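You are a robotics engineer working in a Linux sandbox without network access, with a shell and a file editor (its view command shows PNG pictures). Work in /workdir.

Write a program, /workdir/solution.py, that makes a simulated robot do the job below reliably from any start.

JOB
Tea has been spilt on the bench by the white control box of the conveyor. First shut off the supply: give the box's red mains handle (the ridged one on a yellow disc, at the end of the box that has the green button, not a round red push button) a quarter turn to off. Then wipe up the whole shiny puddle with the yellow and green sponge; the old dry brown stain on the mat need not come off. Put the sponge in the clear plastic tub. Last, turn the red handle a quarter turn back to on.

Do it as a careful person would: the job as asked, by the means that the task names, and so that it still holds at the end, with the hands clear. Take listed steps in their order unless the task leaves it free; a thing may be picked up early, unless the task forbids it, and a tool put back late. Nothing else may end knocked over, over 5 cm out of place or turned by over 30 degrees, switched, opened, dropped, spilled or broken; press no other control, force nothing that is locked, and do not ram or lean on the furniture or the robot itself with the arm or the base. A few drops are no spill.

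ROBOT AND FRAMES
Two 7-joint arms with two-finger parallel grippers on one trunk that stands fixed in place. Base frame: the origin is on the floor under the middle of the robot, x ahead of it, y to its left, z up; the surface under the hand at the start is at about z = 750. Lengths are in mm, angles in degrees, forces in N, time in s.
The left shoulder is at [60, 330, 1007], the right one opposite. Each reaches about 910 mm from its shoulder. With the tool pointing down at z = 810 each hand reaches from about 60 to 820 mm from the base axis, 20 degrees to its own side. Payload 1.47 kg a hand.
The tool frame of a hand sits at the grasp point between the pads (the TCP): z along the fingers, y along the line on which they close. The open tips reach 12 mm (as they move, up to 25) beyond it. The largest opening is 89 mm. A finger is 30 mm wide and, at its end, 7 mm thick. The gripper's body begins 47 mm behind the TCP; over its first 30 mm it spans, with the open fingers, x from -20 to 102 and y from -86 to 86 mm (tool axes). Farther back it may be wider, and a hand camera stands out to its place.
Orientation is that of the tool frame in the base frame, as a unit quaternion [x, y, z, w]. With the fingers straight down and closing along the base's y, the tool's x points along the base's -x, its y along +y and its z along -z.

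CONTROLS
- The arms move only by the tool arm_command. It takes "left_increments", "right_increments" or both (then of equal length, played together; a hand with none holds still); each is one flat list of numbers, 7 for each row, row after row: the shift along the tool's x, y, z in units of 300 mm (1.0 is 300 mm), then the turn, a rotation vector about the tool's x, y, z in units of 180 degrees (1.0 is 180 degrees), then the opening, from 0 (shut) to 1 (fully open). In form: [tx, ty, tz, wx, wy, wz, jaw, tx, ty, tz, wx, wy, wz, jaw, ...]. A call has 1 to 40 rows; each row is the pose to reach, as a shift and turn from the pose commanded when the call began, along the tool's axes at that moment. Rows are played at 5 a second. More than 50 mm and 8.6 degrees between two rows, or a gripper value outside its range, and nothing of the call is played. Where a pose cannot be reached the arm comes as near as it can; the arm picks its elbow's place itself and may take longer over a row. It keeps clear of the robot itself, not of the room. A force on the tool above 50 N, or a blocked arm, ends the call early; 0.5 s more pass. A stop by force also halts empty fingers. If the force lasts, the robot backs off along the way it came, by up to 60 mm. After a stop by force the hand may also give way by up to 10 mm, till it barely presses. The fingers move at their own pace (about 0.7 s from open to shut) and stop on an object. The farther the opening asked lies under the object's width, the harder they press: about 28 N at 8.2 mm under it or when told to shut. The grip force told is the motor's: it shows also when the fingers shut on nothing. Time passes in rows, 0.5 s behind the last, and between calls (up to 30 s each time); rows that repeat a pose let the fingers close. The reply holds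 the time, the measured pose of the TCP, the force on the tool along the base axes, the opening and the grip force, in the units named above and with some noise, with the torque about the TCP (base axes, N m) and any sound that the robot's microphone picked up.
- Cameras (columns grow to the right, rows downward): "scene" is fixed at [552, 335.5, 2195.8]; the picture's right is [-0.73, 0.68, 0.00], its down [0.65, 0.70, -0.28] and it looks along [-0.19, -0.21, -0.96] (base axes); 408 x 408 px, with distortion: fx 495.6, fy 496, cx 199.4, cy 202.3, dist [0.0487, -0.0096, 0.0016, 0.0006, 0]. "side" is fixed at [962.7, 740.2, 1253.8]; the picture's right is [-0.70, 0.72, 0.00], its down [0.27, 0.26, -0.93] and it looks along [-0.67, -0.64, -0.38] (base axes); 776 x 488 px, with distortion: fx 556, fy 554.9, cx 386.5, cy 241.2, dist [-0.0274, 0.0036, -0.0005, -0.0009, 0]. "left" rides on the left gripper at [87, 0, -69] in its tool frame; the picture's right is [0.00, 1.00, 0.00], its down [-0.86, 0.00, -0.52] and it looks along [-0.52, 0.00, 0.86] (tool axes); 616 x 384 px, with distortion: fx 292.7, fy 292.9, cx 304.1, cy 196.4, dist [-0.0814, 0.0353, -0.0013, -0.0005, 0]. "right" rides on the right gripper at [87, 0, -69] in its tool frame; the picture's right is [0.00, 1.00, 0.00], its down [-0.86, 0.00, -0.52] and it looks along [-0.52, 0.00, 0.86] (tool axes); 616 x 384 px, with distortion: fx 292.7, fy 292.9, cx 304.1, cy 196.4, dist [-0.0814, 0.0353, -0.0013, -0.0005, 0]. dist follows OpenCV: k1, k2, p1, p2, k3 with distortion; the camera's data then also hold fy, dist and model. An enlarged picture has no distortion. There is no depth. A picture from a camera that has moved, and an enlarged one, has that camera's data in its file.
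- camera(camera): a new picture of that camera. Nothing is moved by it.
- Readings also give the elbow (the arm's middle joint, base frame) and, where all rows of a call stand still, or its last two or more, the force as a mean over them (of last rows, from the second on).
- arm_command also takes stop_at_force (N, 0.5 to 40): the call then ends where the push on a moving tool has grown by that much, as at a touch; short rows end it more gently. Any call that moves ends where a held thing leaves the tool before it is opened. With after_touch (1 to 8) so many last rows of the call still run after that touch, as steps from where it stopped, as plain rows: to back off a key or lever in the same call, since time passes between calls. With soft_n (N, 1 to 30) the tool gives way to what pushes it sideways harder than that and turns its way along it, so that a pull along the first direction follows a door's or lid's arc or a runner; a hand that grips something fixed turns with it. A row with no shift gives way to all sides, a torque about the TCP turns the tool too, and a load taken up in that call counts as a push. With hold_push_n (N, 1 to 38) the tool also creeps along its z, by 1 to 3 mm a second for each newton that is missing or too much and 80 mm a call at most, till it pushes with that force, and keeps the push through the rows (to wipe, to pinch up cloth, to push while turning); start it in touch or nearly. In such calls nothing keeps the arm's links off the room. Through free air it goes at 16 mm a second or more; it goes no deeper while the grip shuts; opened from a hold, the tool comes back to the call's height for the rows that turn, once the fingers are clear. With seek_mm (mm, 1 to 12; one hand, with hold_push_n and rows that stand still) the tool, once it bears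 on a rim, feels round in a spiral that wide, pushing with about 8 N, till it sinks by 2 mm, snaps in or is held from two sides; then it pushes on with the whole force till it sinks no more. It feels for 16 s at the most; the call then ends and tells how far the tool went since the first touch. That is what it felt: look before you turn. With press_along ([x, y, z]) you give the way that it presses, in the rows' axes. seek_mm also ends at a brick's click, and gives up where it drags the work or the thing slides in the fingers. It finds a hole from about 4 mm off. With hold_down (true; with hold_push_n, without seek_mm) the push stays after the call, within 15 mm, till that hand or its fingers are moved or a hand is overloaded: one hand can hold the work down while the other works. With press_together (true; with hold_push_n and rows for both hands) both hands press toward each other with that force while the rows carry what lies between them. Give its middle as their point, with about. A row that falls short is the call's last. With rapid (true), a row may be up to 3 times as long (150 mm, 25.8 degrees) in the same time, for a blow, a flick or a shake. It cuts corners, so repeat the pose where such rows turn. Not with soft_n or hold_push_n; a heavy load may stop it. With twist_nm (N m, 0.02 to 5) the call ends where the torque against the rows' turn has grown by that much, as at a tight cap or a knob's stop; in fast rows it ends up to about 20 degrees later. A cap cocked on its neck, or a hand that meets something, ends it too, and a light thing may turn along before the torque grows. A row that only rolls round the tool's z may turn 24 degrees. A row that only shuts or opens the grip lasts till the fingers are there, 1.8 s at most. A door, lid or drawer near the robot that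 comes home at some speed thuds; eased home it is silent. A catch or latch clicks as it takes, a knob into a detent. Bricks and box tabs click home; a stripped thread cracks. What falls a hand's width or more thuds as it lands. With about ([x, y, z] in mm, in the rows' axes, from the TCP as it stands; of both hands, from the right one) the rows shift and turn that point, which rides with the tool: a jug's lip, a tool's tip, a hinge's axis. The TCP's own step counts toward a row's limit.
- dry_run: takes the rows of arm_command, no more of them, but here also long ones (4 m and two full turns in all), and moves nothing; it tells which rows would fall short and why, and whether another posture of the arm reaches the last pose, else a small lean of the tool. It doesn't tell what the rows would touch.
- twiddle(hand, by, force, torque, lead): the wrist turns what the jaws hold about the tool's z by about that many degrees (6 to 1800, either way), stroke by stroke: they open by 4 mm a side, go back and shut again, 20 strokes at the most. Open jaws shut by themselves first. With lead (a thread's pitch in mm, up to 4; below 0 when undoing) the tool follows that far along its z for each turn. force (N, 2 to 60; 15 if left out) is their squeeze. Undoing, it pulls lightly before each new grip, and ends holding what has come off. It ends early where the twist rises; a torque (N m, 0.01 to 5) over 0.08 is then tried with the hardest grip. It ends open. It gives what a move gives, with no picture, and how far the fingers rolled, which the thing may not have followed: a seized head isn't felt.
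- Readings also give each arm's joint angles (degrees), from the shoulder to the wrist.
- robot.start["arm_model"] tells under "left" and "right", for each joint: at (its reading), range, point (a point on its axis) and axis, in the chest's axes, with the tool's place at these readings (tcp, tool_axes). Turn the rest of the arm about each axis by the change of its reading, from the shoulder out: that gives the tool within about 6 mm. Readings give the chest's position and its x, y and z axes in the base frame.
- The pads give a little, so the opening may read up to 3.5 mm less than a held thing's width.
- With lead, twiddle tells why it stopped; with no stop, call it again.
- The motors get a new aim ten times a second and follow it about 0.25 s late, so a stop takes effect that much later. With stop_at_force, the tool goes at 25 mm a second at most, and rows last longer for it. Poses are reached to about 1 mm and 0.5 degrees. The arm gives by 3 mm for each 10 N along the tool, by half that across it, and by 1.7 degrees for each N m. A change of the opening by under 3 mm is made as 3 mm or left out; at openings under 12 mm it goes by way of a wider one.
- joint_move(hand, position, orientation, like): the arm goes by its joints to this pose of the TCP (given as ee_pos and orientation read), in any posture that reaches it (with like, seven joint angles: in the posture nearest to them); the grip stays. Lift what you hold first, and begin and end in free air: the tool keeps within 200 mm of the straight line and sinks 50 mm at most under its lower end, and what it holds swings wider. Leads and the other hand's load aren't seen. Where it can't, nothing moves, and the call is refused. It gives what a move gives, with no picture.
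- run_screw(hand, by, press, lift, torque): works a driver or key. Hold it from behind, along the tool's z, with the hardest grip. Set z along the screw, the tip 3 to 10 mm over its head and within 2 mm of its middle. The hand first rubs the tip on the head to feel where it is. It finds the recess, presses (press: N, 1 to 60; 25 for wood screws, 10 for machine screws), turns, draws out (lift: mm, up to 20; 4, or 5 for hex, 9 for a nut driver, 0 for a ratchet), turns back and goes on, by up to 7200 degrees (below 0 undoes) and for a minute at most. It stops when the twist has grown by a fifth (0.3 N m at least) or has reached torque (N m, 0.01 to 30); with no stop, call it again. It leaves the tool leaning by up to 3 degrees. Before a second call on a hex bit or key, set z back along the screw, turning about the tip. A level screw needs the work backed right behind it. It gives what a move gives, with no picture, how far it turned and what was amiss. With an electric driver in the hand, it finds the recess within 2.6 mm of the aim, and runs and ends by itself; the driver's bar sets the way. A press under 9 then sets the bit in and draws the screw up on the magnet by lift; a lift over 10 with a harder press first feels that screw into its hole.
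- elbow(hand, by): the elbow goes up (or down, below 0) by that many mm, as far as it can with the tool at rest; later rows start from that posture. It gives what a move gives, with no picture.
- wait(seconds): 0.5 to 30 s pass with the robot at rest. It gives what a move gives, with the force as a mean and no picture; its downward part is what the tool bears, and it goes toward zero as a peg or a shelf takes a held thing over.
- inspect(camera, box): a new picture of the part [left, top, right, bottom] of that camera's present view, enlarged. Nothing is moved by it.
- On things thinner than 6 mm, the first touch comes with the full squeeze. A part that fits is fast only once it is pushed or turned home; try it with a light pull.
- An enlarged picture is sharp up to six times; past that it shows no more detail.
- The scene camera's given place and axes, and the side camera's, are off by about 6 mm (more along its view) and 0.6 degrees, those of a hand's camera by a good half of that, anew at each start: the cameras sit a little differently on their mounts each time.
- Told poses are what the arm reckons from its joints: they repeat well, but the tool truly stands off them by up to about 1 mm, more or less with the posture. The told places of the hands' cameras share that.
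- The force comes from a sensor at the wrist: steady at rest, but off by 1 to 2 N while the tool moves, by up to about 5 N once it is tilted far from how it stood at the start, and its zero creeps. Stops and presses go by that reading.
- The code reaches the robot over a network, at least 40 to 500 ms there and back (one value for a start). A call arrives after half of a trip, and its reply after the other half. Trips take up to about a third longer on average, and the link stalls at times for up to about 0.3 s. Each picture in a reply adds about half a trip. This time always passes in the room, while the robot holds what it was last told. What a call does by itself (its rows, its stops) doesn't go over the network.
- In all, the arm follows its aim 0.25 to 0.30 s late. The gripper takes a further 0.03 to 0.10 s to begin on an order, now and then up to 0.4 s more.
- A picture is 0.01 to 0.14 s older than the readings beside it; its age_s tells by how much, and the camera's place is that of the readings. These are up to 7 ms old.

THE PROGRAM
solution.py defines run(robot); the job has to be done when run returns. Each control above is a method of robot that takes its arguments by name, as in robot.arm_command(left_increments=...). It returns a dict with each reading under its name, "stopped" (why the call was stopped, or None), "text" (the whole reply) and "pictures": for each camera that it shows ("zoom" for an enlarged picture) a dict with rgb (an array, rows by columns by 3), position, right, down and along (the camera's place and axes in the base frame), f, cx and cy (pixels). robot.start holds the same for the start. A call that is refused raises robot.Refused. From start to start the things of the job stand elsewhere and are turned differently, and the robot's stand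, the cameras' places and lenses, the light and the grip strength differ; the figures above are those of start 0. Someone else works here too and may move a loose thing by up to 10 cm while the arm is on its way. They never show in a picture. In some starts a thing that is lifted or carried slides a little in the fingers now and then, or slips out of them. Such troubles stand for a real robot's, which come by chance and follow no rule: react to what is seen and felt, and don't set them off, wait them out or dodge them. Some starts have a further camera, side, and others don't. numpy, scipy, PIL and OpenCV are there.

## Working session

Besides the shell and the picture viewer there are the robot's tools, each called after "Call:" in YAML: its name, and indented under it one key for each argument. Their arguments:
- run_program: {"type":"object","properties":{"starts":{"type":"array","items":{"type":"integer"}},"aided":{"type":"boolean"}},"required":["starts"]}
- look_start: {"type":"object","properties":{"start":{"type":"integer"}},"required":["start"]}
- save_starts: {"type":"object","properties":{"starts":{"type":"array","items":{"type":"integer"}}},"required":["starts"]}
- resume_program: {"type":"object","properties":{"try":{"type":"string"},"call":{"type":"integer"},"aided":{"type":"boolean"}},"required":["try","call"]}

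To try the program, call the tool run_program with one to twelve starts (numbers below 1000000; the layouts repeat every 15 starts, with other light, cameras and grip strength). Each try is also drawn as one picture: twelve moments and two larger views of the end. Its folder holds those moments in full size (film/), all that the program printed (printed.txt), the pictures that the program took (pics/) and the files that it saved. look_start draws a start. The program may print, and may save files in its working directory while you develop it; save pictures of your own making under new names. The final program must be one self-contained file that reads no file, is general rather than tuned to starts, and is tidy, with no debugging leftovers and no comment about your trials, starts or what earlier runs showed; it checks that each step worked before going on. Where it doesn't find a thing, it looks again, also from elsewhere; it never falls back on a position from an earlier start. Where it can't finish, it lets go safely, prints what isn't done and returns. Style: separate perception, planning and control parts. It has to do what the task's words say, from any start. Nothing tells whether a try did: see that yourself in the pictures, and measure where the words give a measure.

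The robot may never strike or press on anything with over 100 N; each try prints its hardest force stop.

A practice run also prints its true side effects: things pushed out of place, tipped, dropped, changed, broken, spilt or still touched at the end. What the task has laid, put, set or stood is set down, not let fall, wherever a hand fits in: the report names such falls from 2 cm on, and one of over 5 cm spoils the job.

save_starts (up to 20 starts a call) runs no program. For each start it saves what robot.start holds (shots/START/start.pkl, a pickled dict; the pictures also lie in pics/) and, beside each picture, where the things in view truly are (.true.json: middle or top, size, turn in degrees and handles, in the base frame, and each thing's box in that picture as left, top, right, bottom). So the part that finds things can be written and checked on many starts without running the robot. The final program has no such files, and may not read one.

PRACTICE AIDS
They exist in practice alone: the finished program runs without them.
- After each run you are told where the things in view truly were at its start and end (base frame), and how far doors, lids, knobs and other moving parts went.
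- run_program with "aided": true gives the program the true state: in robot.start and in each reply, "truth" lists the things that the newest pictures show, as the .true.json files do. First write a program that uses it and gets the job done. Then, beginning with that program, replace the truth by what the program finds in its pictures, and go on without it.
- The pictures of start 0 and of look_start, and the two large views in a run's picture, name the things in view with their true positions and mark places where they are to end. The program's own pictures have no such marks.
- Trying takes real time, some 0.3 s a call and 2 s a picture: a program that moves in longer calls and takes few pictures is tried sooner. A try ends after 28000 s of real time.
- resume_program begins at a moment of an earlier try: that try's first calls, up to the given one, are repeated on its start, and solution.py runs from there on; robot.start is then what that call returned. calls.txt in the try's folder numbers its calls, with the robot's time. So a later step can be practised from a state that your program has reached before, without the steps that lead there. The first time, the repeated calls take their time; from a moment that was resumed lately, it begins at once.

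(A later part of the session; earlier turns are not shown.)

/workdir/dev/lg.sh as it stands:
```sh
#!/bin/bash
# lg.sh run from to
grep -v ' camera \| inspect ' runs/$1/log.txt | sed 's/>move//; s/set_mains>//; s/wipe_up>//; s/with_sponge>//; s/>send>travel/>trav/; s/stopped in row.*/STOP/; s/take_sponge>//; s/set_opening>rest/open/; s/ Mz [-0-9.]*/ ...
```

Call:
run_program:
  starts: [20,21,22,23,24,25,26,27,28,29,30,31]
  aided: true

```text
start 20: the program ran to its end; ended at 249 s after 119 calls; force stops 0; side effects: none; picture: runs/012_start20/film.png
truly, at the start (base frame, mm): belt mains switch middle [670.0, -205.0, 815.0], turned to 90.0 degrees (shut 0.0, open 90.0); sponge middle [763.0, -30.0, 766.0]; clear plastic tub top [669.0, 227.0, 754.0], turned 169.0 degrees
truly, at the end (base frame, mm): belt mains switch middle [670.0, -205.0, 815.0], turned to 89.9 degrees (shut 0.0, open 90.0); sponge middle [668.0, 229.0, 770.0]; clear plastic tub top [669.0, 227.0, 754.0], turned 169.0 degrees; emergency stop middle [672.0, -455.0, 830.0], slid to 0.0 (shut 0.0, open 8.0); belt speed dial middle [670.0, -385.0, 815.0], turned to 60.0 degrees (shut 0.0, open 120.0); red stop button middle [670.0, -325.0, 814.0], slid to -0.0 (shut 0.0, open 4.0); green start button middle [670.0, -270.0, 814.0], slid to -0.0 (shut 0.0, open 4.0)
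truly, parts that move: belt mains switch turns from 0 (shut) to 90 (open) degrees: 90 at the start, 0.1 to 90 on the way, 89.9 at the end; green start button slides from 0 (shut) to 4 (open) mm: -0 at the start, -0 to -0 on the way, -0 at the end; red stop button slides from 0 (shut) to 4 (open) mm: -0 at the start, -0 to -0 on the way, -0 at the end; belt speed dial turns from 0 (shut) to 120 (open) degrees: 60 at the start, 60 to 60 on the way, 60 at the end; emergency stop slides from 0 (shut) to 8 (open) mm: 0 at the start, 0 to 0 on the way, 0 at the end; counter reset button slides from 0 (shut) to 4 (open) mm: -0 at the start, -0 to -0 on the way, -0 at the end; line lamp switch turns from 0 (shut) to 90 (open) degrees: 90 at the start, 90 to 90 on the way, 90 at the end; digital scale tare button slides from 0 (shut) to 2 (open) mm: -0 at the start, -0 to -0 on the way, -0 at the end
done: turn the mains off
done: wipe up the puddle
done: put the sponge in the tub
done: turn the mains back on

start 21: the program ran to its end; ended at 240 s after 121 calls; force stops 0; side effects: none; picture: runs/012_start21/film.png
truly, at the start (base frame, mm): belt mains switch middle [670.0, -255.0, 815.0], turned to 90.0 degrees (shut 0.0, open 90.0); sponge middle [813.0, 64.0, 766.0]; clear plastic tub top [622.0, 243.0, 754.0], turned 159.0 degrees; green start button middle [670.0, -320.0, 814.0], slid to -0.0 (shut 0.0, open 4.0); red stop button middle [670.0, -375.0, 814.0], slid to -0.0 (shut 0.0, open 4.0); belt speed dial middle [670.0, -435.0, 815.0], turned to 60.0 degrees (shut 0.0, open 120.0); clear plastic tub middle [622.0, 243.0, 778.0], turned 159.0 degrees
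truly, at the end (base frame, mm): belt mains switch middle [670.0, -255.0, 815.0], turned to 90.0 degrees (shut 0.0, open 90.0); sponge middle [620.0, 246.0, 770.0]; clear plastic tub top [622.0, 243.0, 754.0], turned 159.0 degrees; red stop button middle [670.0, -375.0, 814.0], slid to -0.0 (shut 0.0, open 4.0); belt speed dial middle [670.0, -435.0, 815.0], turned to 60.0 degrees (shut 0.0, open 120.0); emergency stop middle [672.0, -505.0, 830.0], slid to 0.0 (shut 0.0, open 8.0); green start button middle [670.0, -320.0, 814.0], slid to -0.0 (shut 0.0, open 4.0); clear plastic tub middle [622.0, 243.0, 778.0], turned 159.0 degrees
truly, parts that move: belt mains switch turns from 0 (shut) to 90 (open) degrees: 90 at the start, 0.2 to 90 on the way, 90 at the end; green start button slides from 0 (shut) to 4 (open) mm: -0 at the start, -0 to -0 on the way, -0 at the end; red stop button slides from 0 (shut) to 4 (open) mm: -0 at the start, -0 to -0 on the way, -0 at the end; belt speed dial turns from 0 (shut) to 120 (open) degrees: 60 at the start, 60 to 60 on the way, 60 at the end; counter reset button slides from 0 (shut) to 4 (open) mm: -0 at the start, -0 to -0 on the way, -0 at the end; emergency stop slides from 0 (shut) to 8 (open) mm: 0 at the start, 0 to 0 on the way, 0 at the end; line lamp switch turns from 0 (shut) to 90 (open) degrees: 90 at the start, 90 to 90 on the way, 90 at the end; digital scale tare button slides from 0 (shut) to 2 (open) mm: -0 at the start, -0 to -0 on the way, -0 at the end
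done: turn the mains off
done: wipe up the puddle
done: put the sponge in the tub
done: turn the mains back on

start 22: the program ran to its end; ended at 197 s after 118 calls; force stops 0; side effects: none; picture: runs/012_start22/film.png
truly, at the start (base frame, mm): belt mains switch middle [720.0, -205.0, 815.0], turned to 90.0 degrees (shut 0.0, open 90.0); sponge middle [821.0, -29.0, 766.0]; clear plastic tub top [645.0, 207.0, 754.0], turned 131.0 degrees; clear plastic tub middle [645.0, 207.0, 778.0], turned 131.0 degrees
truly, at the end (base frame, mm): belt mains switch middle [720.0, -205.0, 815.0], turned to 90.0 degrees (shut 0.0, open 90.0); sponge middle [641.0, 207.0, 770.0]; clear plastic tub top [645.0, 207.0, 754.0], turned 131.0 degrees; emergency stop middle [722.0, -455.0, 830.0], slid to 0.0 (shut 0.0, open 8.0); belt speed dial middle [720.0, -385.0, 815.0], turned to 60.0 degrees (shut 0.0, open 120.0); red stop button middle [720.0, -325.0, 814.0], slid to -0.0 (shut 0.0, open 4.0)
truly, parts that move: belt mains switch turns from 0 (shut) to 90 (open) degrees: 90 at the start, -0 to 90 on the way, 90 at the end; green start button slides from 0 (shut) to 4 (open) mm: -0 at the start, -0 to -0 on the way, -0 at the end; red stop button slides from 0 (shut) to 4 (open) mm: -0 at the start, -0 to -0 on the way, -0 at the end; belt speed dial turns from 0 (shut) to 120 (open) degrees: 60 at the start, 60 to 60 on the way, 60 at the end; emergency stop slides from 0 (shut) to 8 (open) mm: 0 at the start, 0 to 0 on the way, 0 at the end; counter reset button slides from 0 (shut) to 4 (open) mm: -0 at the start, -0 to -0 on the way, -0 at the end; line lamp switch turns from 0 (shut) to 90 (open) degrees: 90 at the start, 90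 to 90 on the way, 90 at the end; digital scale tare button slides from 0 (shut) to 2 (open) mm: -0 at the start, -0 to -0 on the way, -0 at the end
done: turn the mains off
done: wipe up the puddle
done: put the sponge in the tub
done: turn the mains back on

start 23: the program ran to its end; ended at 172 s after 105 calls; force stops 0; side effects: none; picture: runs/012_start23/film.png
truly, at the start (base frame, mm): belt mains switch middle [670.0, -205.0, 815.0], turned to 90.0 degrees (shut 0.0, open 90.0); sponge middle [685.0, 98.0, 766.0]; clear plastic tub top [615.0, 329.0, 754.0], turned 17.0 degrees; clear plastic tub middle [615.0, 329.0, 778.0], turned 17.0 degrees
truly, at the end (base frame, mm): belt mains switch middle [670.0, -205.0, 815.0], turned to 90.0 degrees (shut 0.0, open 90.0); sponge middle [612.0, 329.0, 770.0]; clear plastic tub top [615.0, 329.0, 754.0], turned 17.0 degrees; emergency stop middle [672.0, -455.0, 830.0], slid to 0.0 (shut 0.0, open 8.0); clear plastic tub middle [615.0, 329.0, 778.0], turned 17.0 degrees; belt speed dial middle [670.0, -385.0, 815.0], turned to 60.0 degrees (shut 0.0, open 120.0); red stop button middle [670.0, -325.0, 814.0], slid to -0.0 (shut 0.0, open 4.0); green start button middle [670.0, -270.0, 814.0], slid to -0.0 (shut 0.0, open 4.0)
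truly, parts that move: belt mains switch turns from 0 (shut) to 90 (open) degrees: 90 at the start, 0.3 to 90 on the way, 90 at the end; green start button slides from 0 (shut) to 4 (open) mm: -0 at the start, -0 to -0 on the way, -0 at the end; red stop button slides from 0 (shut) to 4 (open) mm: -0 at the start, -0 to -0 on the way, -0 at the end; belt speed dial turns from 0 (shut) to 120 (open) degrees: 60 at the start, 60 to 60 on the way, 60 at the end; emergency stop slides from 0 (shut) to 8 (open) mm: 0 at the start, 0 to 0 on the way, 0 at the end; counter reset button slides from 0 (shut) to 4 (open) mm: -0 at the start, -0 to -0 on the way, -0 at the end; line lamp switch turns from 0 (shut) to 90 (open) degrees: 90 at the start, 90 to 90 on the way, 90 at the end; digital scale tare button slides from 0 (shut) to 2 (open) mm: -0 at the start, -0 to -0 on the way, -0 at the end
done: turn the mains off
done: wipe up the puddle
done: put the sponge in the tub
done: turn the mains back on

start 24: the program ran to its end; ended at 157 s after 101 calls; force stops 0; side effects: none; picture: runs/012_start24/film.png
truly, at the start (base frame, mm): belt mains switch middle [670.0, -205.0, 815.0], turned to 90.0 degrees (shut 0.0, open 90.0); sponge middle [632.0, 107.0, 766.0]; clear plastic tub top [672.0, 308.0, 754.0], turned 101.0 degrees
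truly, at the end (base frame, mm): belt mains switch middle [670.0, -205.0, 815.0], turned to 89.8 degrees (shut 0.0, open 90.0); sponge middle [670.0, 308.0, 770.0]; clear plastic tub top [672.0, 308.0, 754.0], turned 101.0 degrees; emergency stop middle [672.0, -455.0, 830.0], slid to 0.0 (shut 0.0, open 8.0); belt speed dial middle [670.0, -385.0, 815.0], turned to 60.0 degrees (shut 0.0, open 120.0); red stop button middle [670.0, -325.0, 814.0], slid to -0.0 (shut 0.0, open 4.0); green start button middle [670.0, -270.0, 814.0], slid to -0.0 (shut 0.0, open 4.0); clear plastic tub middle [672.0, 308.0, 778.0], turned 101.0 degrees
truly, parts that move: belt mains switch turns from 0 (shut) to 90 (open) degrees: 90 at the start, 0.4 to 90 on the way, 89.8 at the end; green start button slides from 0 (shut) to 4 (open) mm: -0 at the start, -0 to -0 on the way, -0 at the end; red stop button slides from 0 (shut) to 4 (open) mm: -0 at the start, -0 to -0 on the way, -0 at the end; belt speed dial turns from 0 (shut) to 120 (open) degrees: 60 at the start, 60 to 60 on the way, 60 at the end; emergency stop slides from 0 (shut) to 8 (open) mm: 0 at the start, 0 to 0 on the way, 0 at the end; counter reset button slides from 0 (shut) to 4 (open) mm: -0 at the start, -0 to -0 on the way, -0 at the end; line lamp switch turns from 0 (shut) to 90 (open) degrees: 90 at the start, 90 to 90 on the way, 90 at the end; digital scale tare button slides from 0 (shut) to 2 (open) mm: -0 at the start, -0 to -0 on the way, -0 at the end
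done: turn the mains off
done: wipe up the puddle
done: put the sponge in the tub
done: turn the mains back on

start 25: the program ran to its end; ended at 204 s after 115 calls; force stops 0; side effects: none; picture: runs/012_start25/film.png
truly, at the start (base frame, mm): belt mains switch middle [670.0, -255.0, 815.0], turned to 90.0 degrees (shut 0.0, open 90.0); sponge middle [817.0, -66.0, 766.0]; clear plastic tub top [615.0, 213.0, 754.0], turned -44.0 degrees
truly, at the end (base frame, mm): belt mains switch middle [670.0, -255.0, 815.0], turned to 90.0 degrees (shut 0.0, open 90.0); sponge middle [615.0, 214.0, 770.0]; clear plastic tub top [615.0, 213.0, 754.0], turned -44.0 degrees; red stop button middle [670.0, -375.0, 814.0], slid to -0.0 (shut 0.0, open 4.0); belt speed dial middle [670.0, -435.0, 815.0], turned to 60.0 degrees (shut 0.0, open 120.0); emergency stop middle [672.0, -505.0, 830.0], slid to 0.0 (shut 0.0, open 8.0); green start button middle [670.0, -320.0, 814.0], slid to -0.0 (shut 0.0, open 4.0); clear plastic tub middle [615.0, 213.0, 778.0], turned -44.0 degrees
truly, parts that move: belt mains switch turns from 0 (shut) to 90 (open) degrees: 90 at the start, 0.6 to 90 on the way, 90 at the end; green start button slides from 0 (shut) to 4 (open) mm: -0 at the start, -0 to -0 on the way, -0 at the end; red stop button slides from 0 (shut) to 4 (open) mm: -0 at the start, -0 to -0 on the way, -0 at the end; belt speed dial turns from 0 (shut) to 120 (open) degrees: 60 at the start, 60 to 60 on the way, 60 at the end; counter reset button slides from 0 (shut) to 4 (open) mm: -0 at the start, -0 to -0 on the way, -0 at the end; emergency stop slides from 0 (shut) to 8 (open) mm: 0 at the start, 0 to 0 on the way, 0 at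 the end; line lamp switch turns from 0 (shut) to 90 (open) degrees: 90 at the start, 90 to 90 on the way, 90 at the end; digital scale tare button slides from 0 (shut) to 2 (open) mm: -0 at the start, -0 to -0 on the way, -0 at the end
done: turn the mains off
done: wipe up the puddle
done: put the sponge in the tub
done: turn the mains back on

start 26: the program ran to its end; ended at 167 s after 101 calls; force stops 0; side effects: none; picture: runs/012_start26/film.png
truly, at the start (base frame, mm): belt mains switch middle [670.0, -205.0, 815.0], turned to 90.0 degrees (shut 0.0, open 90.0); sponge middle [663.0, 135.0, 766.0]; clear plastic tub top [591.0, 394.0, 754.0], turned 103.0 degrees
truly, at the end (base frame, mm): belt mains switch middle [670.0, -205.0, 815.0], turned to 89.7 degrees (shut 0.0, open 90.0); sponge middle [590.0, 394.0, 770.0]; clear plastic tub top [591.0, 394.0, 754.0], turned 103.0 degrees; clear plastic tub middle [591.0, 394.0, 778.0], turned 103.0 degrees; emergency stop middle [672.0, -455.0, 830.0], slid to 0.0 (shut 0.0, open 8.0); belt speed dial middle [670.0, -385.0, 815.0], turned to 60.0 degrees (shut 0.0, open 120.0); red stop button middle [670.0, -325.0, 814.0], slid to -0.0 (shut 0.0, open 4.0); green start button middle [670.0, -270.0, 814.0], slid to -0.0 (shut 0.0, open 4.0)
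truly, parts that move: belt mains switch turns from 0 (shut) to 90 (open) degrees: 90 at the start, -0 to 90 on the way, 89.7 at the end; green start button slides from 0 (shut) to 4 (open) mm: -0 at the start, -0 to -0 on the way, -0 at the end; red stop button slides from 0 (shut) to 4 (open) mm: -0 at the start, -0 to -0 on the way, -0 at the end; belt speed dial turns from 0 (shut) to 120 (open) degrees: 60 at the start, 60 to 60 on the way, 60 at the end; emergency stop slides from 0 (shut) to 8 (open) mm: 0 at the start, 0 to 0 on the way, 0 at the end; counter reset button slides from 0 (shut) to 4 (open) mm: -0 at the start, -0 to -0 on the way, -0 at the end; line lamp switch turns from 0 (shut) to 90 (open) degrees: 90 at the start, 90 to 90 on the way, 90 at the end; digital scale tare button slides from 0 (shut) to 2 (open) mm: -0 at the start, -0 to -0 on the way, -0 at the end
done: turn the mains off
done: wipe up the puddle
done: put the sponge in the tub
done: turn the mains back on

start 27: the program ran to its end; ended at 225 s after 123 calls; force stops 0; side effects: none; picture: runs/012_start27/film.png
truly, at the start (base frame, mm): belt mains switch middle [670.0, -205.0, 815.0], turned to 90.0 degrees (shut 0.0, open 90.0); sponge middle [927.0, 257.0, 766.0]; clear plastic tub top [606.0, 219.0, 754.0], turned -96.0 degrees
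truly, at the end (base frame, mm): belt mains switch middle [670.0, -205.0, 815.0], turned to 90.0 degrees (shut 0.0, open 90.0); sponge middle [607.0, 226.0, 770.0]; clear plastic tub top [606.0, 219.0, 754.0], turned -96.0 degrees; emergency stop middle [672.0, -455.0, 830.0], slid to 0.0 (shut 0.0, open 8.0); belt speed dial middle [670.0, -385.0, 815.0], turned to 60.0 degrees (shut 0.0, open 120.0); red stop button middle [670.0, -325.0, 814.0], slid to -0.0 (shut 0.0, open 4.0); green start button middle [670.0, -270.0, 814.0], slid to -0.0 (shut 0.0, open 4.0); clear plastic tub middle [606.0, 219.0, 778.0], turned -96.0 degrees
truly, parts that move: belt mains switch turns from 0 (shut) to 90 (open) degrees: 90 at the start, -0 to 90 on the way, 90 at the end; green start button slides from 0 (shut) to 4 (open) mm: -0 at the start, -0 to -0 on the way, -0 at the end; red stop button slides from 0 (shut) to 4 (open) mm: -0 at the start, -0 to -0 on the way, -0 at the end; belt speed dial turns from 0 (shut) to 120 (open) degrees: 60 at the start, 60 to 60 on the way, 60 at the end; emergency stop slides from 0 (shut) to 8 (open) mm: 0 at the start, 0 to 0 on the way, 0 at the end; counter reset button slides from 0 (shut) to 4 (open) mm: -0 at the start, -0 to -0 on the way, -0 at the end; line lamp switch turns from 0 (shut) to 90 (open) degrees: 90 at the start, 90 to 90 on the way, 90 at the end; digital scale tare button slides from 0 (shut) to 2 (open) mm: -0 at the start, -0 to -0 on the way, -0 at the end
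done: turn the mains off
done: wipe up the puddle
done: put the sponge in the tub
done: turn the mains back on

start 28: the program ran to its end; ended at 198 s after 105 calls; force stops 0; side effects: none; picture: runs/012_start28/film.png
truly, at the start (base frame, mm): belt mains switch middle [670.0, -155.0, 815.0], turned to 90.0 degrees (shut 0.0, open 90.0); sponge middle [763.0, 9.0, 766.0]; clear plastic tub top [645.0, 199.0, 754.0], turned 110.0 degrees; green start button middle [670.0, -220.0, 814.0], slid to -0.0 (shut 0.0, open 4.0); red stop button middle [670.0, -275.0, 814.0], slid to -0.0 (shut 0.0, open 4.0); belt speed dial middle [670.0, -335.0, 815.0], turned to 60.0 degrees (shut 0.0, open 120.0); emergency stop middle [672.0, -405.0, 830.0], slid to 0.0 (shut 0.0, open 8.0); counter reset button middle [742.0, -342.0, 814.0], slid to -0.0 (shut 0.0, open 4.0)
truly, at the end (base frame, mm): belt mains switch middle [670.0, -155.0, 815.0], turned to 90.0 degrees (shut 0.0, open 90.0); sponge middle [643.0, 201.0, 770.0]; clear plastic tub top [645.0, 199.0, 754.0], turned 110.0 degrees; belt speed dial middle [670.0, -335.0, 815.0], turned to 60.0 degrees (shut 0.0, open 120.0); red stop button middle [670.0, -275.0, 814.0], slid to -0.0 (shut 0.0, open 4.0); green start button middle [670.0, -220.0, 814.0], slid to -0.0 (shut 0.0, open 4.0)
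truly, parts that move: belt mains switch turns from 0 (shut) to 90 (open) degrees: 90 at the start, 0 to 90 on the way, 90 at the end; green start button slides from 0 (shut) to 4 (open) mm: -0 at the start, -0 to -0 on the way, -0 at the end; red stop button slides from 0 (shut) to 4 (open) mm: -0 at the start, -0 to -0 on the way, -0 at the end; belt speed dial turns from 0 (shut) to 120 (open) degrees: 60 at the start, 60 to 60 on the way, 60 at the end; emergency stop slides from 0 (shut) to 8 (open) mm: 0 at the start, 0 to 0 on the way, 0 at the end; counter reset button slides from 0 (shut) to 4 (open) mm: -0 at the start, -0 to -0 on the way, -0 at the end; line lamp switch turns from 0 (shut) to 90 (open) degrees: 90 at the start, 90 to 90 on the way, 90 at the end; digital scale tare button slides from 0 (shut) to 2 (open) mm: -0 at the start, -0 to -0 on the way, -0 at the end
done: turn the mains off
done: wipe up the puddle
done: put the sponge in the tub
done: turn the mains back on

start 29: the program ran to its end; ended at 176 s after 100 calls; force stops 0; side effects: none; picture: runs/012_start29/film.png
truly, at the start (base frame, mm): belt mains switch middle [670.0, -255.0, 815.0], turned to 90.0 degrees (shut 0.0, open 90.0); sponge middle [795.0, 28.0, 766.0]; clear plastic tub top [625.0, 204.0, 754.0], turned -32.0 degrees
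truly, at the end (base frame, mm): belt mains switch middle [670.0, -255.0, 815.0], turned to 90.0 degrees (shut 0.0, open 90.0); sponge middle [622.0, 202.0, 770.0]; clear plastic tub top [625.0, 204.0, 754.0], turned -32.0 degrees; red stop button middle [670.0, -375.0, 814.0], slid to -0.0 (shut 0.0, open 4.0); belt speed dial middle [670.0, -435.0, 815.0], turned to 60.0 degrees (shut 0.0, open 120.0); emergency stop middle [672.0, -505.0, 830.0], slid to 0.0 (shut 0.0, open 8.0); green start button middle [670.0, -320.0, 814.0], slid to -0.0 (shut 0.0, open 4.0); clear plastic tub middle [625.0, 204.0, 778.0], turned -32.0 degrees
truly, parts that move: belt mains switch turns from 0 (shut) to 90 (open) degrees: 90 at the start, -0 to 90 on the way, 90 at the end; green start button slides from 0 (shut) to 4 (open) mm: -0 at the start, -0 to -0 on the way, -0 at the end; red stop button slides from 0 (shut) to 4 (open) mm: -0 at the start, -0 to -0 on the way, -0 at the end; belt speed dial turns from 0 (shut) to 120 (open) degrees: 60 at the start, 60 to 60 on the way, 60 at the end; counter reset button slides from 0 (shut) to 4 (open) mm: -0 at the start, -0 to -0 on the way, -0 at the end; emergency stop slides from 0 (shut) to 8 (open) mm: 0 at the start, 0 to 0 on the way, 0 at the end; line lamp switch turns from 0 (shut) to 90 (open) degrees: 90 at the start, 90 to 90 on the way, 90 at the end; digital scale tare button slides from 0 (shut) to 2 (open) mm: -0 at the start, -0 to -0 on the way, -0 at the end
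done: turn the mains off
done: wipe up the puddle
done: put the sponge in the tub
done: turn the mains back on

start 30: the program ran to its end; ended at 183 s after 105 calls; force stops 0; side effects: none; picture: runs/012_start30/film.png
truly, at the start (base frame, mm): belt mains switch middle [420.0, -255.0, 815.0], turned to 90.0 degrees (shut 0.0, open 90.0); sponge middle [649.0, 288.0, 766.0]; clear plastic tub top [357.0, 357.0, 754.0], turned -93.0 degrees; green start button middle [420.0, -320.0, 814.0], slid to -0.0 (shut 0.0, open 4.0); red stop button middle [420.0, -375.0, 814.0], slid to -0.0 (shut 0.0, open 4.0); clear plastic tub middle [357.0, 357.0, 778.0], turned -93.0 degrees; belt speed dial middle [420.0, -435.0, 815.0], turned to 60.0 degrees (shut 0.0, open 120.0); digital scale tare button middle [664.0, -45.0, 769.0], slid to -0.0 (shut 0.0, open 2.0); black watch shell middle [633.0, -238.0, 759.0], turned -88.0 degrees; counter reset button middle [492.0, -442.0, 814.0], slid to -0.0 (shut 0.0, open 4.0)
truly, at the end (base frame, mm): belt mains switch middle [420.0, -255.0, 815.0], turned to 89.8 degrees (shut 0.0, open 90.0); sponge middle [358.0, 355.0, 770.0]; clear plastic tub top [357.0, 357.0, 754.0], turned -93.0 degrees; red stop button middle [420.0, -375.0, 814.0], slid to -0.0 (shut 0.0, open 4.0); belt speed dial middle [420.0, -435.0, 815.0], turned to 60.0 degrees (shut 0.0, open 120.0); emergency stop middle [422.0, -505.0, 830.0], slid to 0.0 (shut 0.0, open 8.0); green start button middle [420.0, -320.0, 814.0], slid to -0.0 (shut 0.0, open 4.0); counter reset button middle [492.0, -442.0, 814.0], slid to -0.0 (shut 0.0, open 4.0); clear plastic tub middle [357.0, 357.0, 778.0], turned -93.0 degrees;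 line lamp switch middle [488.0, -505.0, 815.0], turned to 90.0 degrees (shut 0.0, open 90.0); dusting brush middle [610.0, 490.0, 758.0], turned -20.0 degrees; black watch shell middle [637.0, -348.0, 759.0], turned -96.0 degrees; black watch shell middle [635.0, -295.0, 759.0], turned -95.0 degrees; black watch shell middle [633.0, -238.0, 759.0], turned -88.0 degrees
truly, parts that move: belt mains switch turns from 0 (shut) to 90 (open) degrees: 90 at the start, -0 to 90 on the way, 89.8 at the end; green start button slides from 0 (shut) to 4 (open) mm: -0 at the start, -0 to -0 on the way, -0 at the end; red stop button slides from 0 (shut) to 4 (open) mm: -0 at the start, -0 to -0 on the way, -0 at the end; belt speed dial turns from 0 (shut) to 120 (open) degrees: 60 at the start, 60 to 60 on the way, 60 at the end; digital scale tare button slides from 0 (shut) to 2 (open) mm: -0 at the start, -0 to -0 on the way, -0 at the end; counter reset button slides from 0 (shut) to 4 (open) mm: -0 at the start, -0 to -0 on the way, -0 at the end; emergency stop slides from 0 (shut) to 8 (open) mm: 0 at the start, 0 to 0 on the way, 0 at the end; line lamp switch turns from 0 (shut) to 90 (open) degrees: 90 at the start, 90 to 90 on the way, 90 at the end
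done: turn the mains off
done: wipe up the puddle
done: put the sponge in the tub
done: turn the mains back on

start 31: the program ran to its end; ended at 196 s after 102 calls; force stops 0; side effects: none; picture: runs/012_start31/film.png
truly, at the start (base frame, mm): belt mains switch middle [720.0, -205.0, 815.0], turned to 90.0 degrees (shut 0.0, open 90.0); sponge middle [640.0, 107.0, 766.0]; clear plastic tub top [719.0, 351.0, 754.0], turned 8.0 degrees
truly, at the end (base frame, mm): belt mains switch middle [720.0, -205.0, 815.0], turned to 90.0 degrees (shut 0.0, open 90.0); sponge middle [717.0, 355.0, 770.0]; clear plastic tub top [719.0, 351.0, 754.0], turned 8.0 degrees; emergency stop middle [722.0, -455.0, 830.0], slid to 0.0 (shut 0.0, open 8.0); belt speed dial middle [720.0, -385.0, 815.0], turned to 60.0 degrees (shut 0.0, open 120.0); red stop button middle [720.0, -325.0, 814.0], slid to -0.0 (shut 0.0, open 4.0)
truly, parts that move: belt mains switch turns from 0 (shut) to 90 (open) degrees: 90 at the start, -0 to 90 on the way, 90 at the end; red stop button slides from 0 (shut) to 4 (open) mm: -0 at the start, -0 to -0 on the way, -0 at the end; green start button slides from 0 (shut) to 4 (open) mm: -0 at the start, -0 to -0 on the way, -0 at the end; belt speed dial turns from 0 (shut) to 120 (open) degrees: 60 at the start, 60 to 60 on the way, 60 at the end; emergency stop slides from 0 (shut) to 8 (open) mm: 0 at the start, 0 to 0 on the way, 0 at the end; counter reset button slides from 0 (shut) to 4 (open) mm: -0 at the start, -0 to -0 on the way, -0 at the end; line lamp switch turns from 0 (shut) to 90 (open) degrees: 90 at the start, 90 to 90 on the way, 90 at the end; digital scale tare button slides from 0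 (shut) to 2 (open) mm: -0 at the start, -0 to -0 on the way, -0 at the end
done: turn the mains off
done: wipe up the puddle
done: put the sponge in the tub
done: turn the mains back on
```

```bash
cd /workdir; for r in runs/012_*; do echo "$r: looks $(grep -c ' camera ' $r/log.txt) none $(grep -c -- '-> None' $r/log.txt) wet $(grep wet_area $r/log.txt | awk '{printf $3" "}') grasps $(grep -c 'grasp>feel  \|grasp>feel stopped' $r/log.txt) hover $(grep -c 'camera.*hover_over' $r/log.txt) unflip $(grep -c _unflip $r/log.txt) minforce $(grep 'carry\|rub\|stow>move' $r/log.txt | grep -o ' w [0-9.]* [0-9.]*' | awk '{print $3}' | sort -n | head -1) maxF $(grep -o 'F \[[^]]*\]' $r/log.txt | tr -d 'F[],' | awk '{f=sqrt($1*$1+$2*$2+$3*$3); if(f>m)m=f}END{printf "%.1f",m}') sounds $(grep -o 'thud\|knock\|crack' $r/log.txt | sort | uniq -c | tr '\n' ' ')"; done; bash dev/lg.sh 012_start27 1 75
```

```text
runs/012_start20: looks 20 none 1 wet 0.0  grasps 2 hover 1 unflip 0 minforce 4.4 maxF 8.2 sounds 
runs/012_start21: looks 20 none 2 wet 0.0  grasps 2 hover 1 unflip 0 minforce 4.2 maxF 8.2 sounds 
runs/012_start22: looks 20 none 2 wet 0.0  grasps 2 hover 1 unflip 0 minforce 4.2 maxF 7.8 sounds 
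runs/012_start23: looks 18 none 1 wet 0.0  grasps 1 hover 1 unflip 0 minforce 5.3 maxF 7.7 sounds 
runs/012_start24: looks 17 none 1 wet 0.0  grasps 1 hover 1 unflip 0 minforce 4.9 maxF 9.1 sounds 
runs/012_start25: looks 20 none 2 wet 0.0  grasps 2 hover 1 unflip 0 minforce 4.3 maxF 8.9 sounds 
runs/012_start26: looks 18 none 3 wet 0.0  grasps 1 hover 1 unflip 0 minforce 4.8 maxF 8.0 sounds 
runs/012_start27: looks 23 none 9 wet 0.0  grasps 2 hover 1 unflip 1 minforce 3.5 maxF 9.1 sounds 
runs/012_start28: looks 18 none 0 wet 0.0  grasps 1 hover 1 unflip 0 minforce 4.9 maxF 8.8 sounds 
runs/012_start29: looks 17 none 2 wet 0.0  grasps 1 hover 1 unflip 0 minforce 4.4 maxF 7.5 sounds 
runs/012_start30: looks 18 none 9 wet 0.0  grasps 1 hover 1 unflip 0 minforce 5.3 maxF 8.0 sounds 
runs/012_start31: looks 18 none 3 wet 0.0  grasps 1 hover 1 unflip 0 minforce 4.5 maxF 8.1 sounds 
1 t5 l [356.3, 349.0, 1083.3] h-43 t0 F [0.0, -0.2, -0.2] w 88.8 0.0 j [-9, 87, -35] <genexpr>>view_of>send>park>travel  
2 t7 l [359.9, 400.0, 1067.6] h-0 t0 F [0.1, -0.2, 0.0] w 88.8 0.0 j [-8, 83, -4] <genexpr>>view_of>send>park>travel  
3 t12 r [549.5, -205.0, 1120.8] h42 t21 F [0.4, -0.2, -0.3] w 88.8 0.2 j [5, 63, -30] <genexpr>><genexpr>>view_of>trav  
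4 t14 r [591.4, -210.3, 1110.4] h13 t25 F [0.5, -0.2, -0.4] w 88.8 0.0 j [-4, 52, 3] <genexpr>><genexpr>>view_of>trav  
       find_switch -> (([ 672. , -209.4]), 0.2, '')
6 t16 r [623.7, -219.8, 960.2] h11 t25 F [0.5, 0.1, -0.2] w 88.8 0.0 j [5, 28, -3] locate_handle>locate>view_of>trav  
       find_switch -> (([ 672.3, -209.2]), 0.4, '')
8 t19 r [630.8, -180.8, 906.3] h-34 t25 F [0.2, 0.0, 0.4] w 88.8 0.1 j [-9, 37, 61] locate_handle>handle_view>trav  
       disc_centre -> [ 670.2 -209.5]
11 t24 r [645.4, -249.8, 905.7] h56 t25 F [0.6, 0.2, -0.8] w 88.8 0.1 j [32, 41, -76] locate_handle>handle_view>trav  
       disc_centre -> [ 673.4 -207.5]
14 t27 r [621.8, -217.4, 906.0] h11 t25 F [0.9, 0.0, -0.5] w 88.8 0.1 j [7, 20, -5] pointer>handle_view>trav  
       disc_centre -> [ 671.9 -209. ]
       read_pointer -> -44.6
17 t31 r [671.4, -206.9, 873.6] h-45 t0 F [0.3, -0.4, -0.5] w 88.8 0.0 j [16, 63, 46] turn_handle>trav  
18 t32 r [671.1, -207.0, 873.5] h-45 t0 F [0.0, -0.1, -0.2] w 29.6 0.1 j [16, 62, 46] turn_handle>open  
19 t33 r [670.3, -207.1, 874.5] h-45 t0 F [-0.1, -0.1, -0.2] w 29.6 0.1 j [16, 62, 46] turn_handle  
20 t34 r [670.2, -206.9, 874.6] h-45 t0 F [-0.1, 0.0, -0.2] w 29.6 0.0 j [16, 62, 46] turn_handle>feel>rest  
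21 t36 r [670.7, -207.0, 838.8] h-45 t0 F [0.2, -0.1, 0.0] w 29.6 0.1 j [16, 58, 46] turn_handle>feel  
22 t38 r [670.7, -207.0, 839.1] h-45 t0 F [0.2, 0.4, 0.1] w 8.8 20.0 j [16, 57, 46] turn_handle>open  
23 t40 r [671.4, -205.6, 839.2] h0 t0 F [1.5, 2.3, 0.0] w 8.8 19.9 j [10, 56, 5] turn_handle>twist  
24 t43 r [671.0, -204.9, 839.0] h45 t0 F [1.0, 3.5, 0.0] w 8.8 19.7 j [5, 56, -36] turn_handle>twist  click
25 t45 r [671.2, -206.8, 839.0] h45 t0 F [0.2, 0.1, -0.1] w 30.0 0.0 j [5, 57, -36] turn_handle>open  
26 t46 r [670.9, -206.8, 878.3] h45 t0 F [0.1, 0.3, -0.3] w 30.0 0.1 j [4, 62, -36] turn_handle  
27 t47 r [671.3, -206.8, 879.1] h45 t0 F [0.0, 0.2, -0.3] w 88.8 0.0 j [4, 62, -36] turn_handle>open  
28 t50 r [621.1, -216.9, 905.8] h12 t25 F [0.9, -0.1, -0.5] w 88.8 0.0 j [6, 19, -5] pointer>handle_view>trav  
       disc_centre -> [ 671.9 -209.2]
       read_pointer -> 45.4
       find_tub -> None
       find_tub -> (([604.5, 188.3]), np.float64(84.2), )
31 t54 r [359.0, -399.9, 1066.3] h-0 t0 F [0.1, 0.3, 0.0] w 88.8 0.1 j [-11, 83, 0] locate>view_of>send>park>travel  
32 t57 l [556.9, 201.1, 959.6] h-14 t25 F [-1.1, -0.9, -0.3] w 88.8 0.0 j [-1, 26, 1] locate_tub>locate>view_of>trav  
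       find_tub -> (([606.8, 224.9]), np.float64(84.5), )
       find_sponge -> None
       find_spill -> (([616.6, -18.6]), 0, '')
34 t62 l [574.7, 7.4, 960.8] h-32 t25 F [-1.2, -0.8, -0.6] w 88.8 0.0 j [-2, 30, 2] locate_spill>locate>view_of>trav  
       find_sponge -> None
       find_spill -> (([617., -22.]), 0, '')
       find_sponge -> None
       find_sponge -> None
       find_sponge -> None
       find_sponge -> None
36 t71 l [591.7, 212.2, 1110.5] h-13 t25 F [-0.9, -1.2, -0.5] w 88.8 0.0 j [0, 51, 0] <genexpr>><genexpr>>view_of>trav  
       find_sponge -> None
38 t75 l [371.7, 260.3, 1109.8] h-12 t25 F [-0.9, -1.2, -0.4] w 88.8 0.0 j [-2, 64, 2] <genexpr>><genexpr>>view_of>trav  
       find_sponge -> None
40 t81 l [770.6, 234.5, 1111.0] h-8 t25 F [-1.3, -1.2, -0.2] w 88.8 0.0 j [4, 65, -2] <genexpr>><genexpr>>view_of>trav  
       find_sponge -> (([925.1, 260.5]), np.float64(49.2), )
42 t84 l [856.1, 265.3, 955.6] h-5 t29 F [-1.0, -1.1, -0.3] w 88.8 0.0 j [6, 45, -3] locate_sponge>locate>view_of>trav  
       find_sponge -> (([926.7, 261.3]), np.float64(49.6), )
44 t88 l [882.2, 231.1, 860.6] h30 t60 F [-2.2, -2.3, -0.6] w 88.8 0.0 j [0, 18, 67] fetch>grasp>trav  
       find_sponge -> (([926.8, 261. ]), np.float64(49.2), )
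46 t90 l [900.8, 237.6, 818.6] h29 t60 F [-2.3, -2.4, -0.8] w 88.8 0.0 j [0, 19, 69] fetch>grasp  
47 t91 l [900.7, 237.7, 818.7] h29 t60 F [-2.3, -2.5, -0.7] w 88.8 0.1 j [0, 19, 69] fetch>grasp>feel>rest  
48 t93 l [900.7, 237.1, 783.1] h29 t60 F [-2.2, -2.4, -0.8] w 88.8 0.0 j [0, 20, 72] fetch>grasp>feel  
       find_sponge -> (([926.7, 260.5]), np.float64(49.3), )
50 t95 l [900.7, 236.1, 784.7] h29 t60 F [-3.8, -3.2, 2.1] w 46.0 5.3 j [0, 21, 72] fetch>grasp>open  
51 t98 l [830.9, 303.8, 801.4] h-2 t60 F [-3.5, -2.3, -1.6] w 45.2 3.5 j [-25, -32, 48] fetch>carry  
      truth sponge [871.0, 309.0, 780.0] 
52 t99 l [831.0, 303.4, 801.4] h-2 t60 F [-3.0, -2.2, -1.2] w 45.2 3.9 j [-25, -32, 48] fetch>set_down>feel>rest  
53 t100 l [831.9, 303.2, 786.6] h-2 t60 F [-2.9, -2.5, 0.6] w 45.2 4.4 j [-22, -33, 46] fetch>set_down>feel STOP
      truth sponge [872.0, 309.0, 767.0] 
54 t102 l [831.9, 303.1, 786.4] h-2 t60 F [-2.9, -2.0, 0.8] w 45.2 4.8 j [-23, -33, 47] fetch>set_down>feel>rest  
55 t103 l [831.4, 303.6, 785.8] h-2 t60 F [-2.9, -2.3, -1.2] w 88.4 0.0 j [-22, -33, 46] fetch>set_down>let_go>open  
56 t104 l [831.2, 303.6, 864.6] h-2 t60 F [-2.9, -2.3, -0.8] w 88.4 0.2 j [-31, -27, 47] fetch>set_down  
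57 t107 l [822.9, 303.7, 999.7] h-2 t20 F [-1.0, -1.2, 0.0] w 88.4 0.1 j [-30, 69, 9] locate_sponge>locate>view_of>trav>_unflip  
58 t109 l [817.2, 303.0, 960.9] h-2 t25 F [-0.8, -1.1, -0.1] w 88.4 0.2 j [-32, 50, 14] locate_sponge>locate>view_of>trav  
       find_sponge -> (([868.7, 313.3]), np.float64(18.9), )
60 t112 l [848.8, 306.9, 879.1] h19 t25 F [-0.7, -1.1, 0.0] w 88.4 0.0 j [-35, 51, 37] grasp>trav  
       find_sponge -> (([869.1, 313.9]), np.float64(19.0), )
62 t115 l [863.5, 311.6, 821.6] h19 t25 F [-0.7, -1.0, -0.1] w 88.4 0.1 j [-35, 49, 37] grasp  
63 t117 l [863.5, 311.6, 821.7] h19 t25 F [-0.7, -1.1, -0.1] w 88.4 0.1 j [-35, 49, 37] grasp>feel>rest  
64 t120 l [864.3, 312.4, 788.2] h19 t25 F [-0.7, -1.2, 0.0] w 88.4 0.1 j [-35, 46, 37] grasp>feel  
       find_sponge -> (([870.8, 314.1]), np.float64(19.1), )
66 t122 l [864.7, 311.3, 791.9] h19 t25 F [-1.8, -2.0, 3.4] w 46.4 5.7 j [-35, 46, 37] grasp>open  
```

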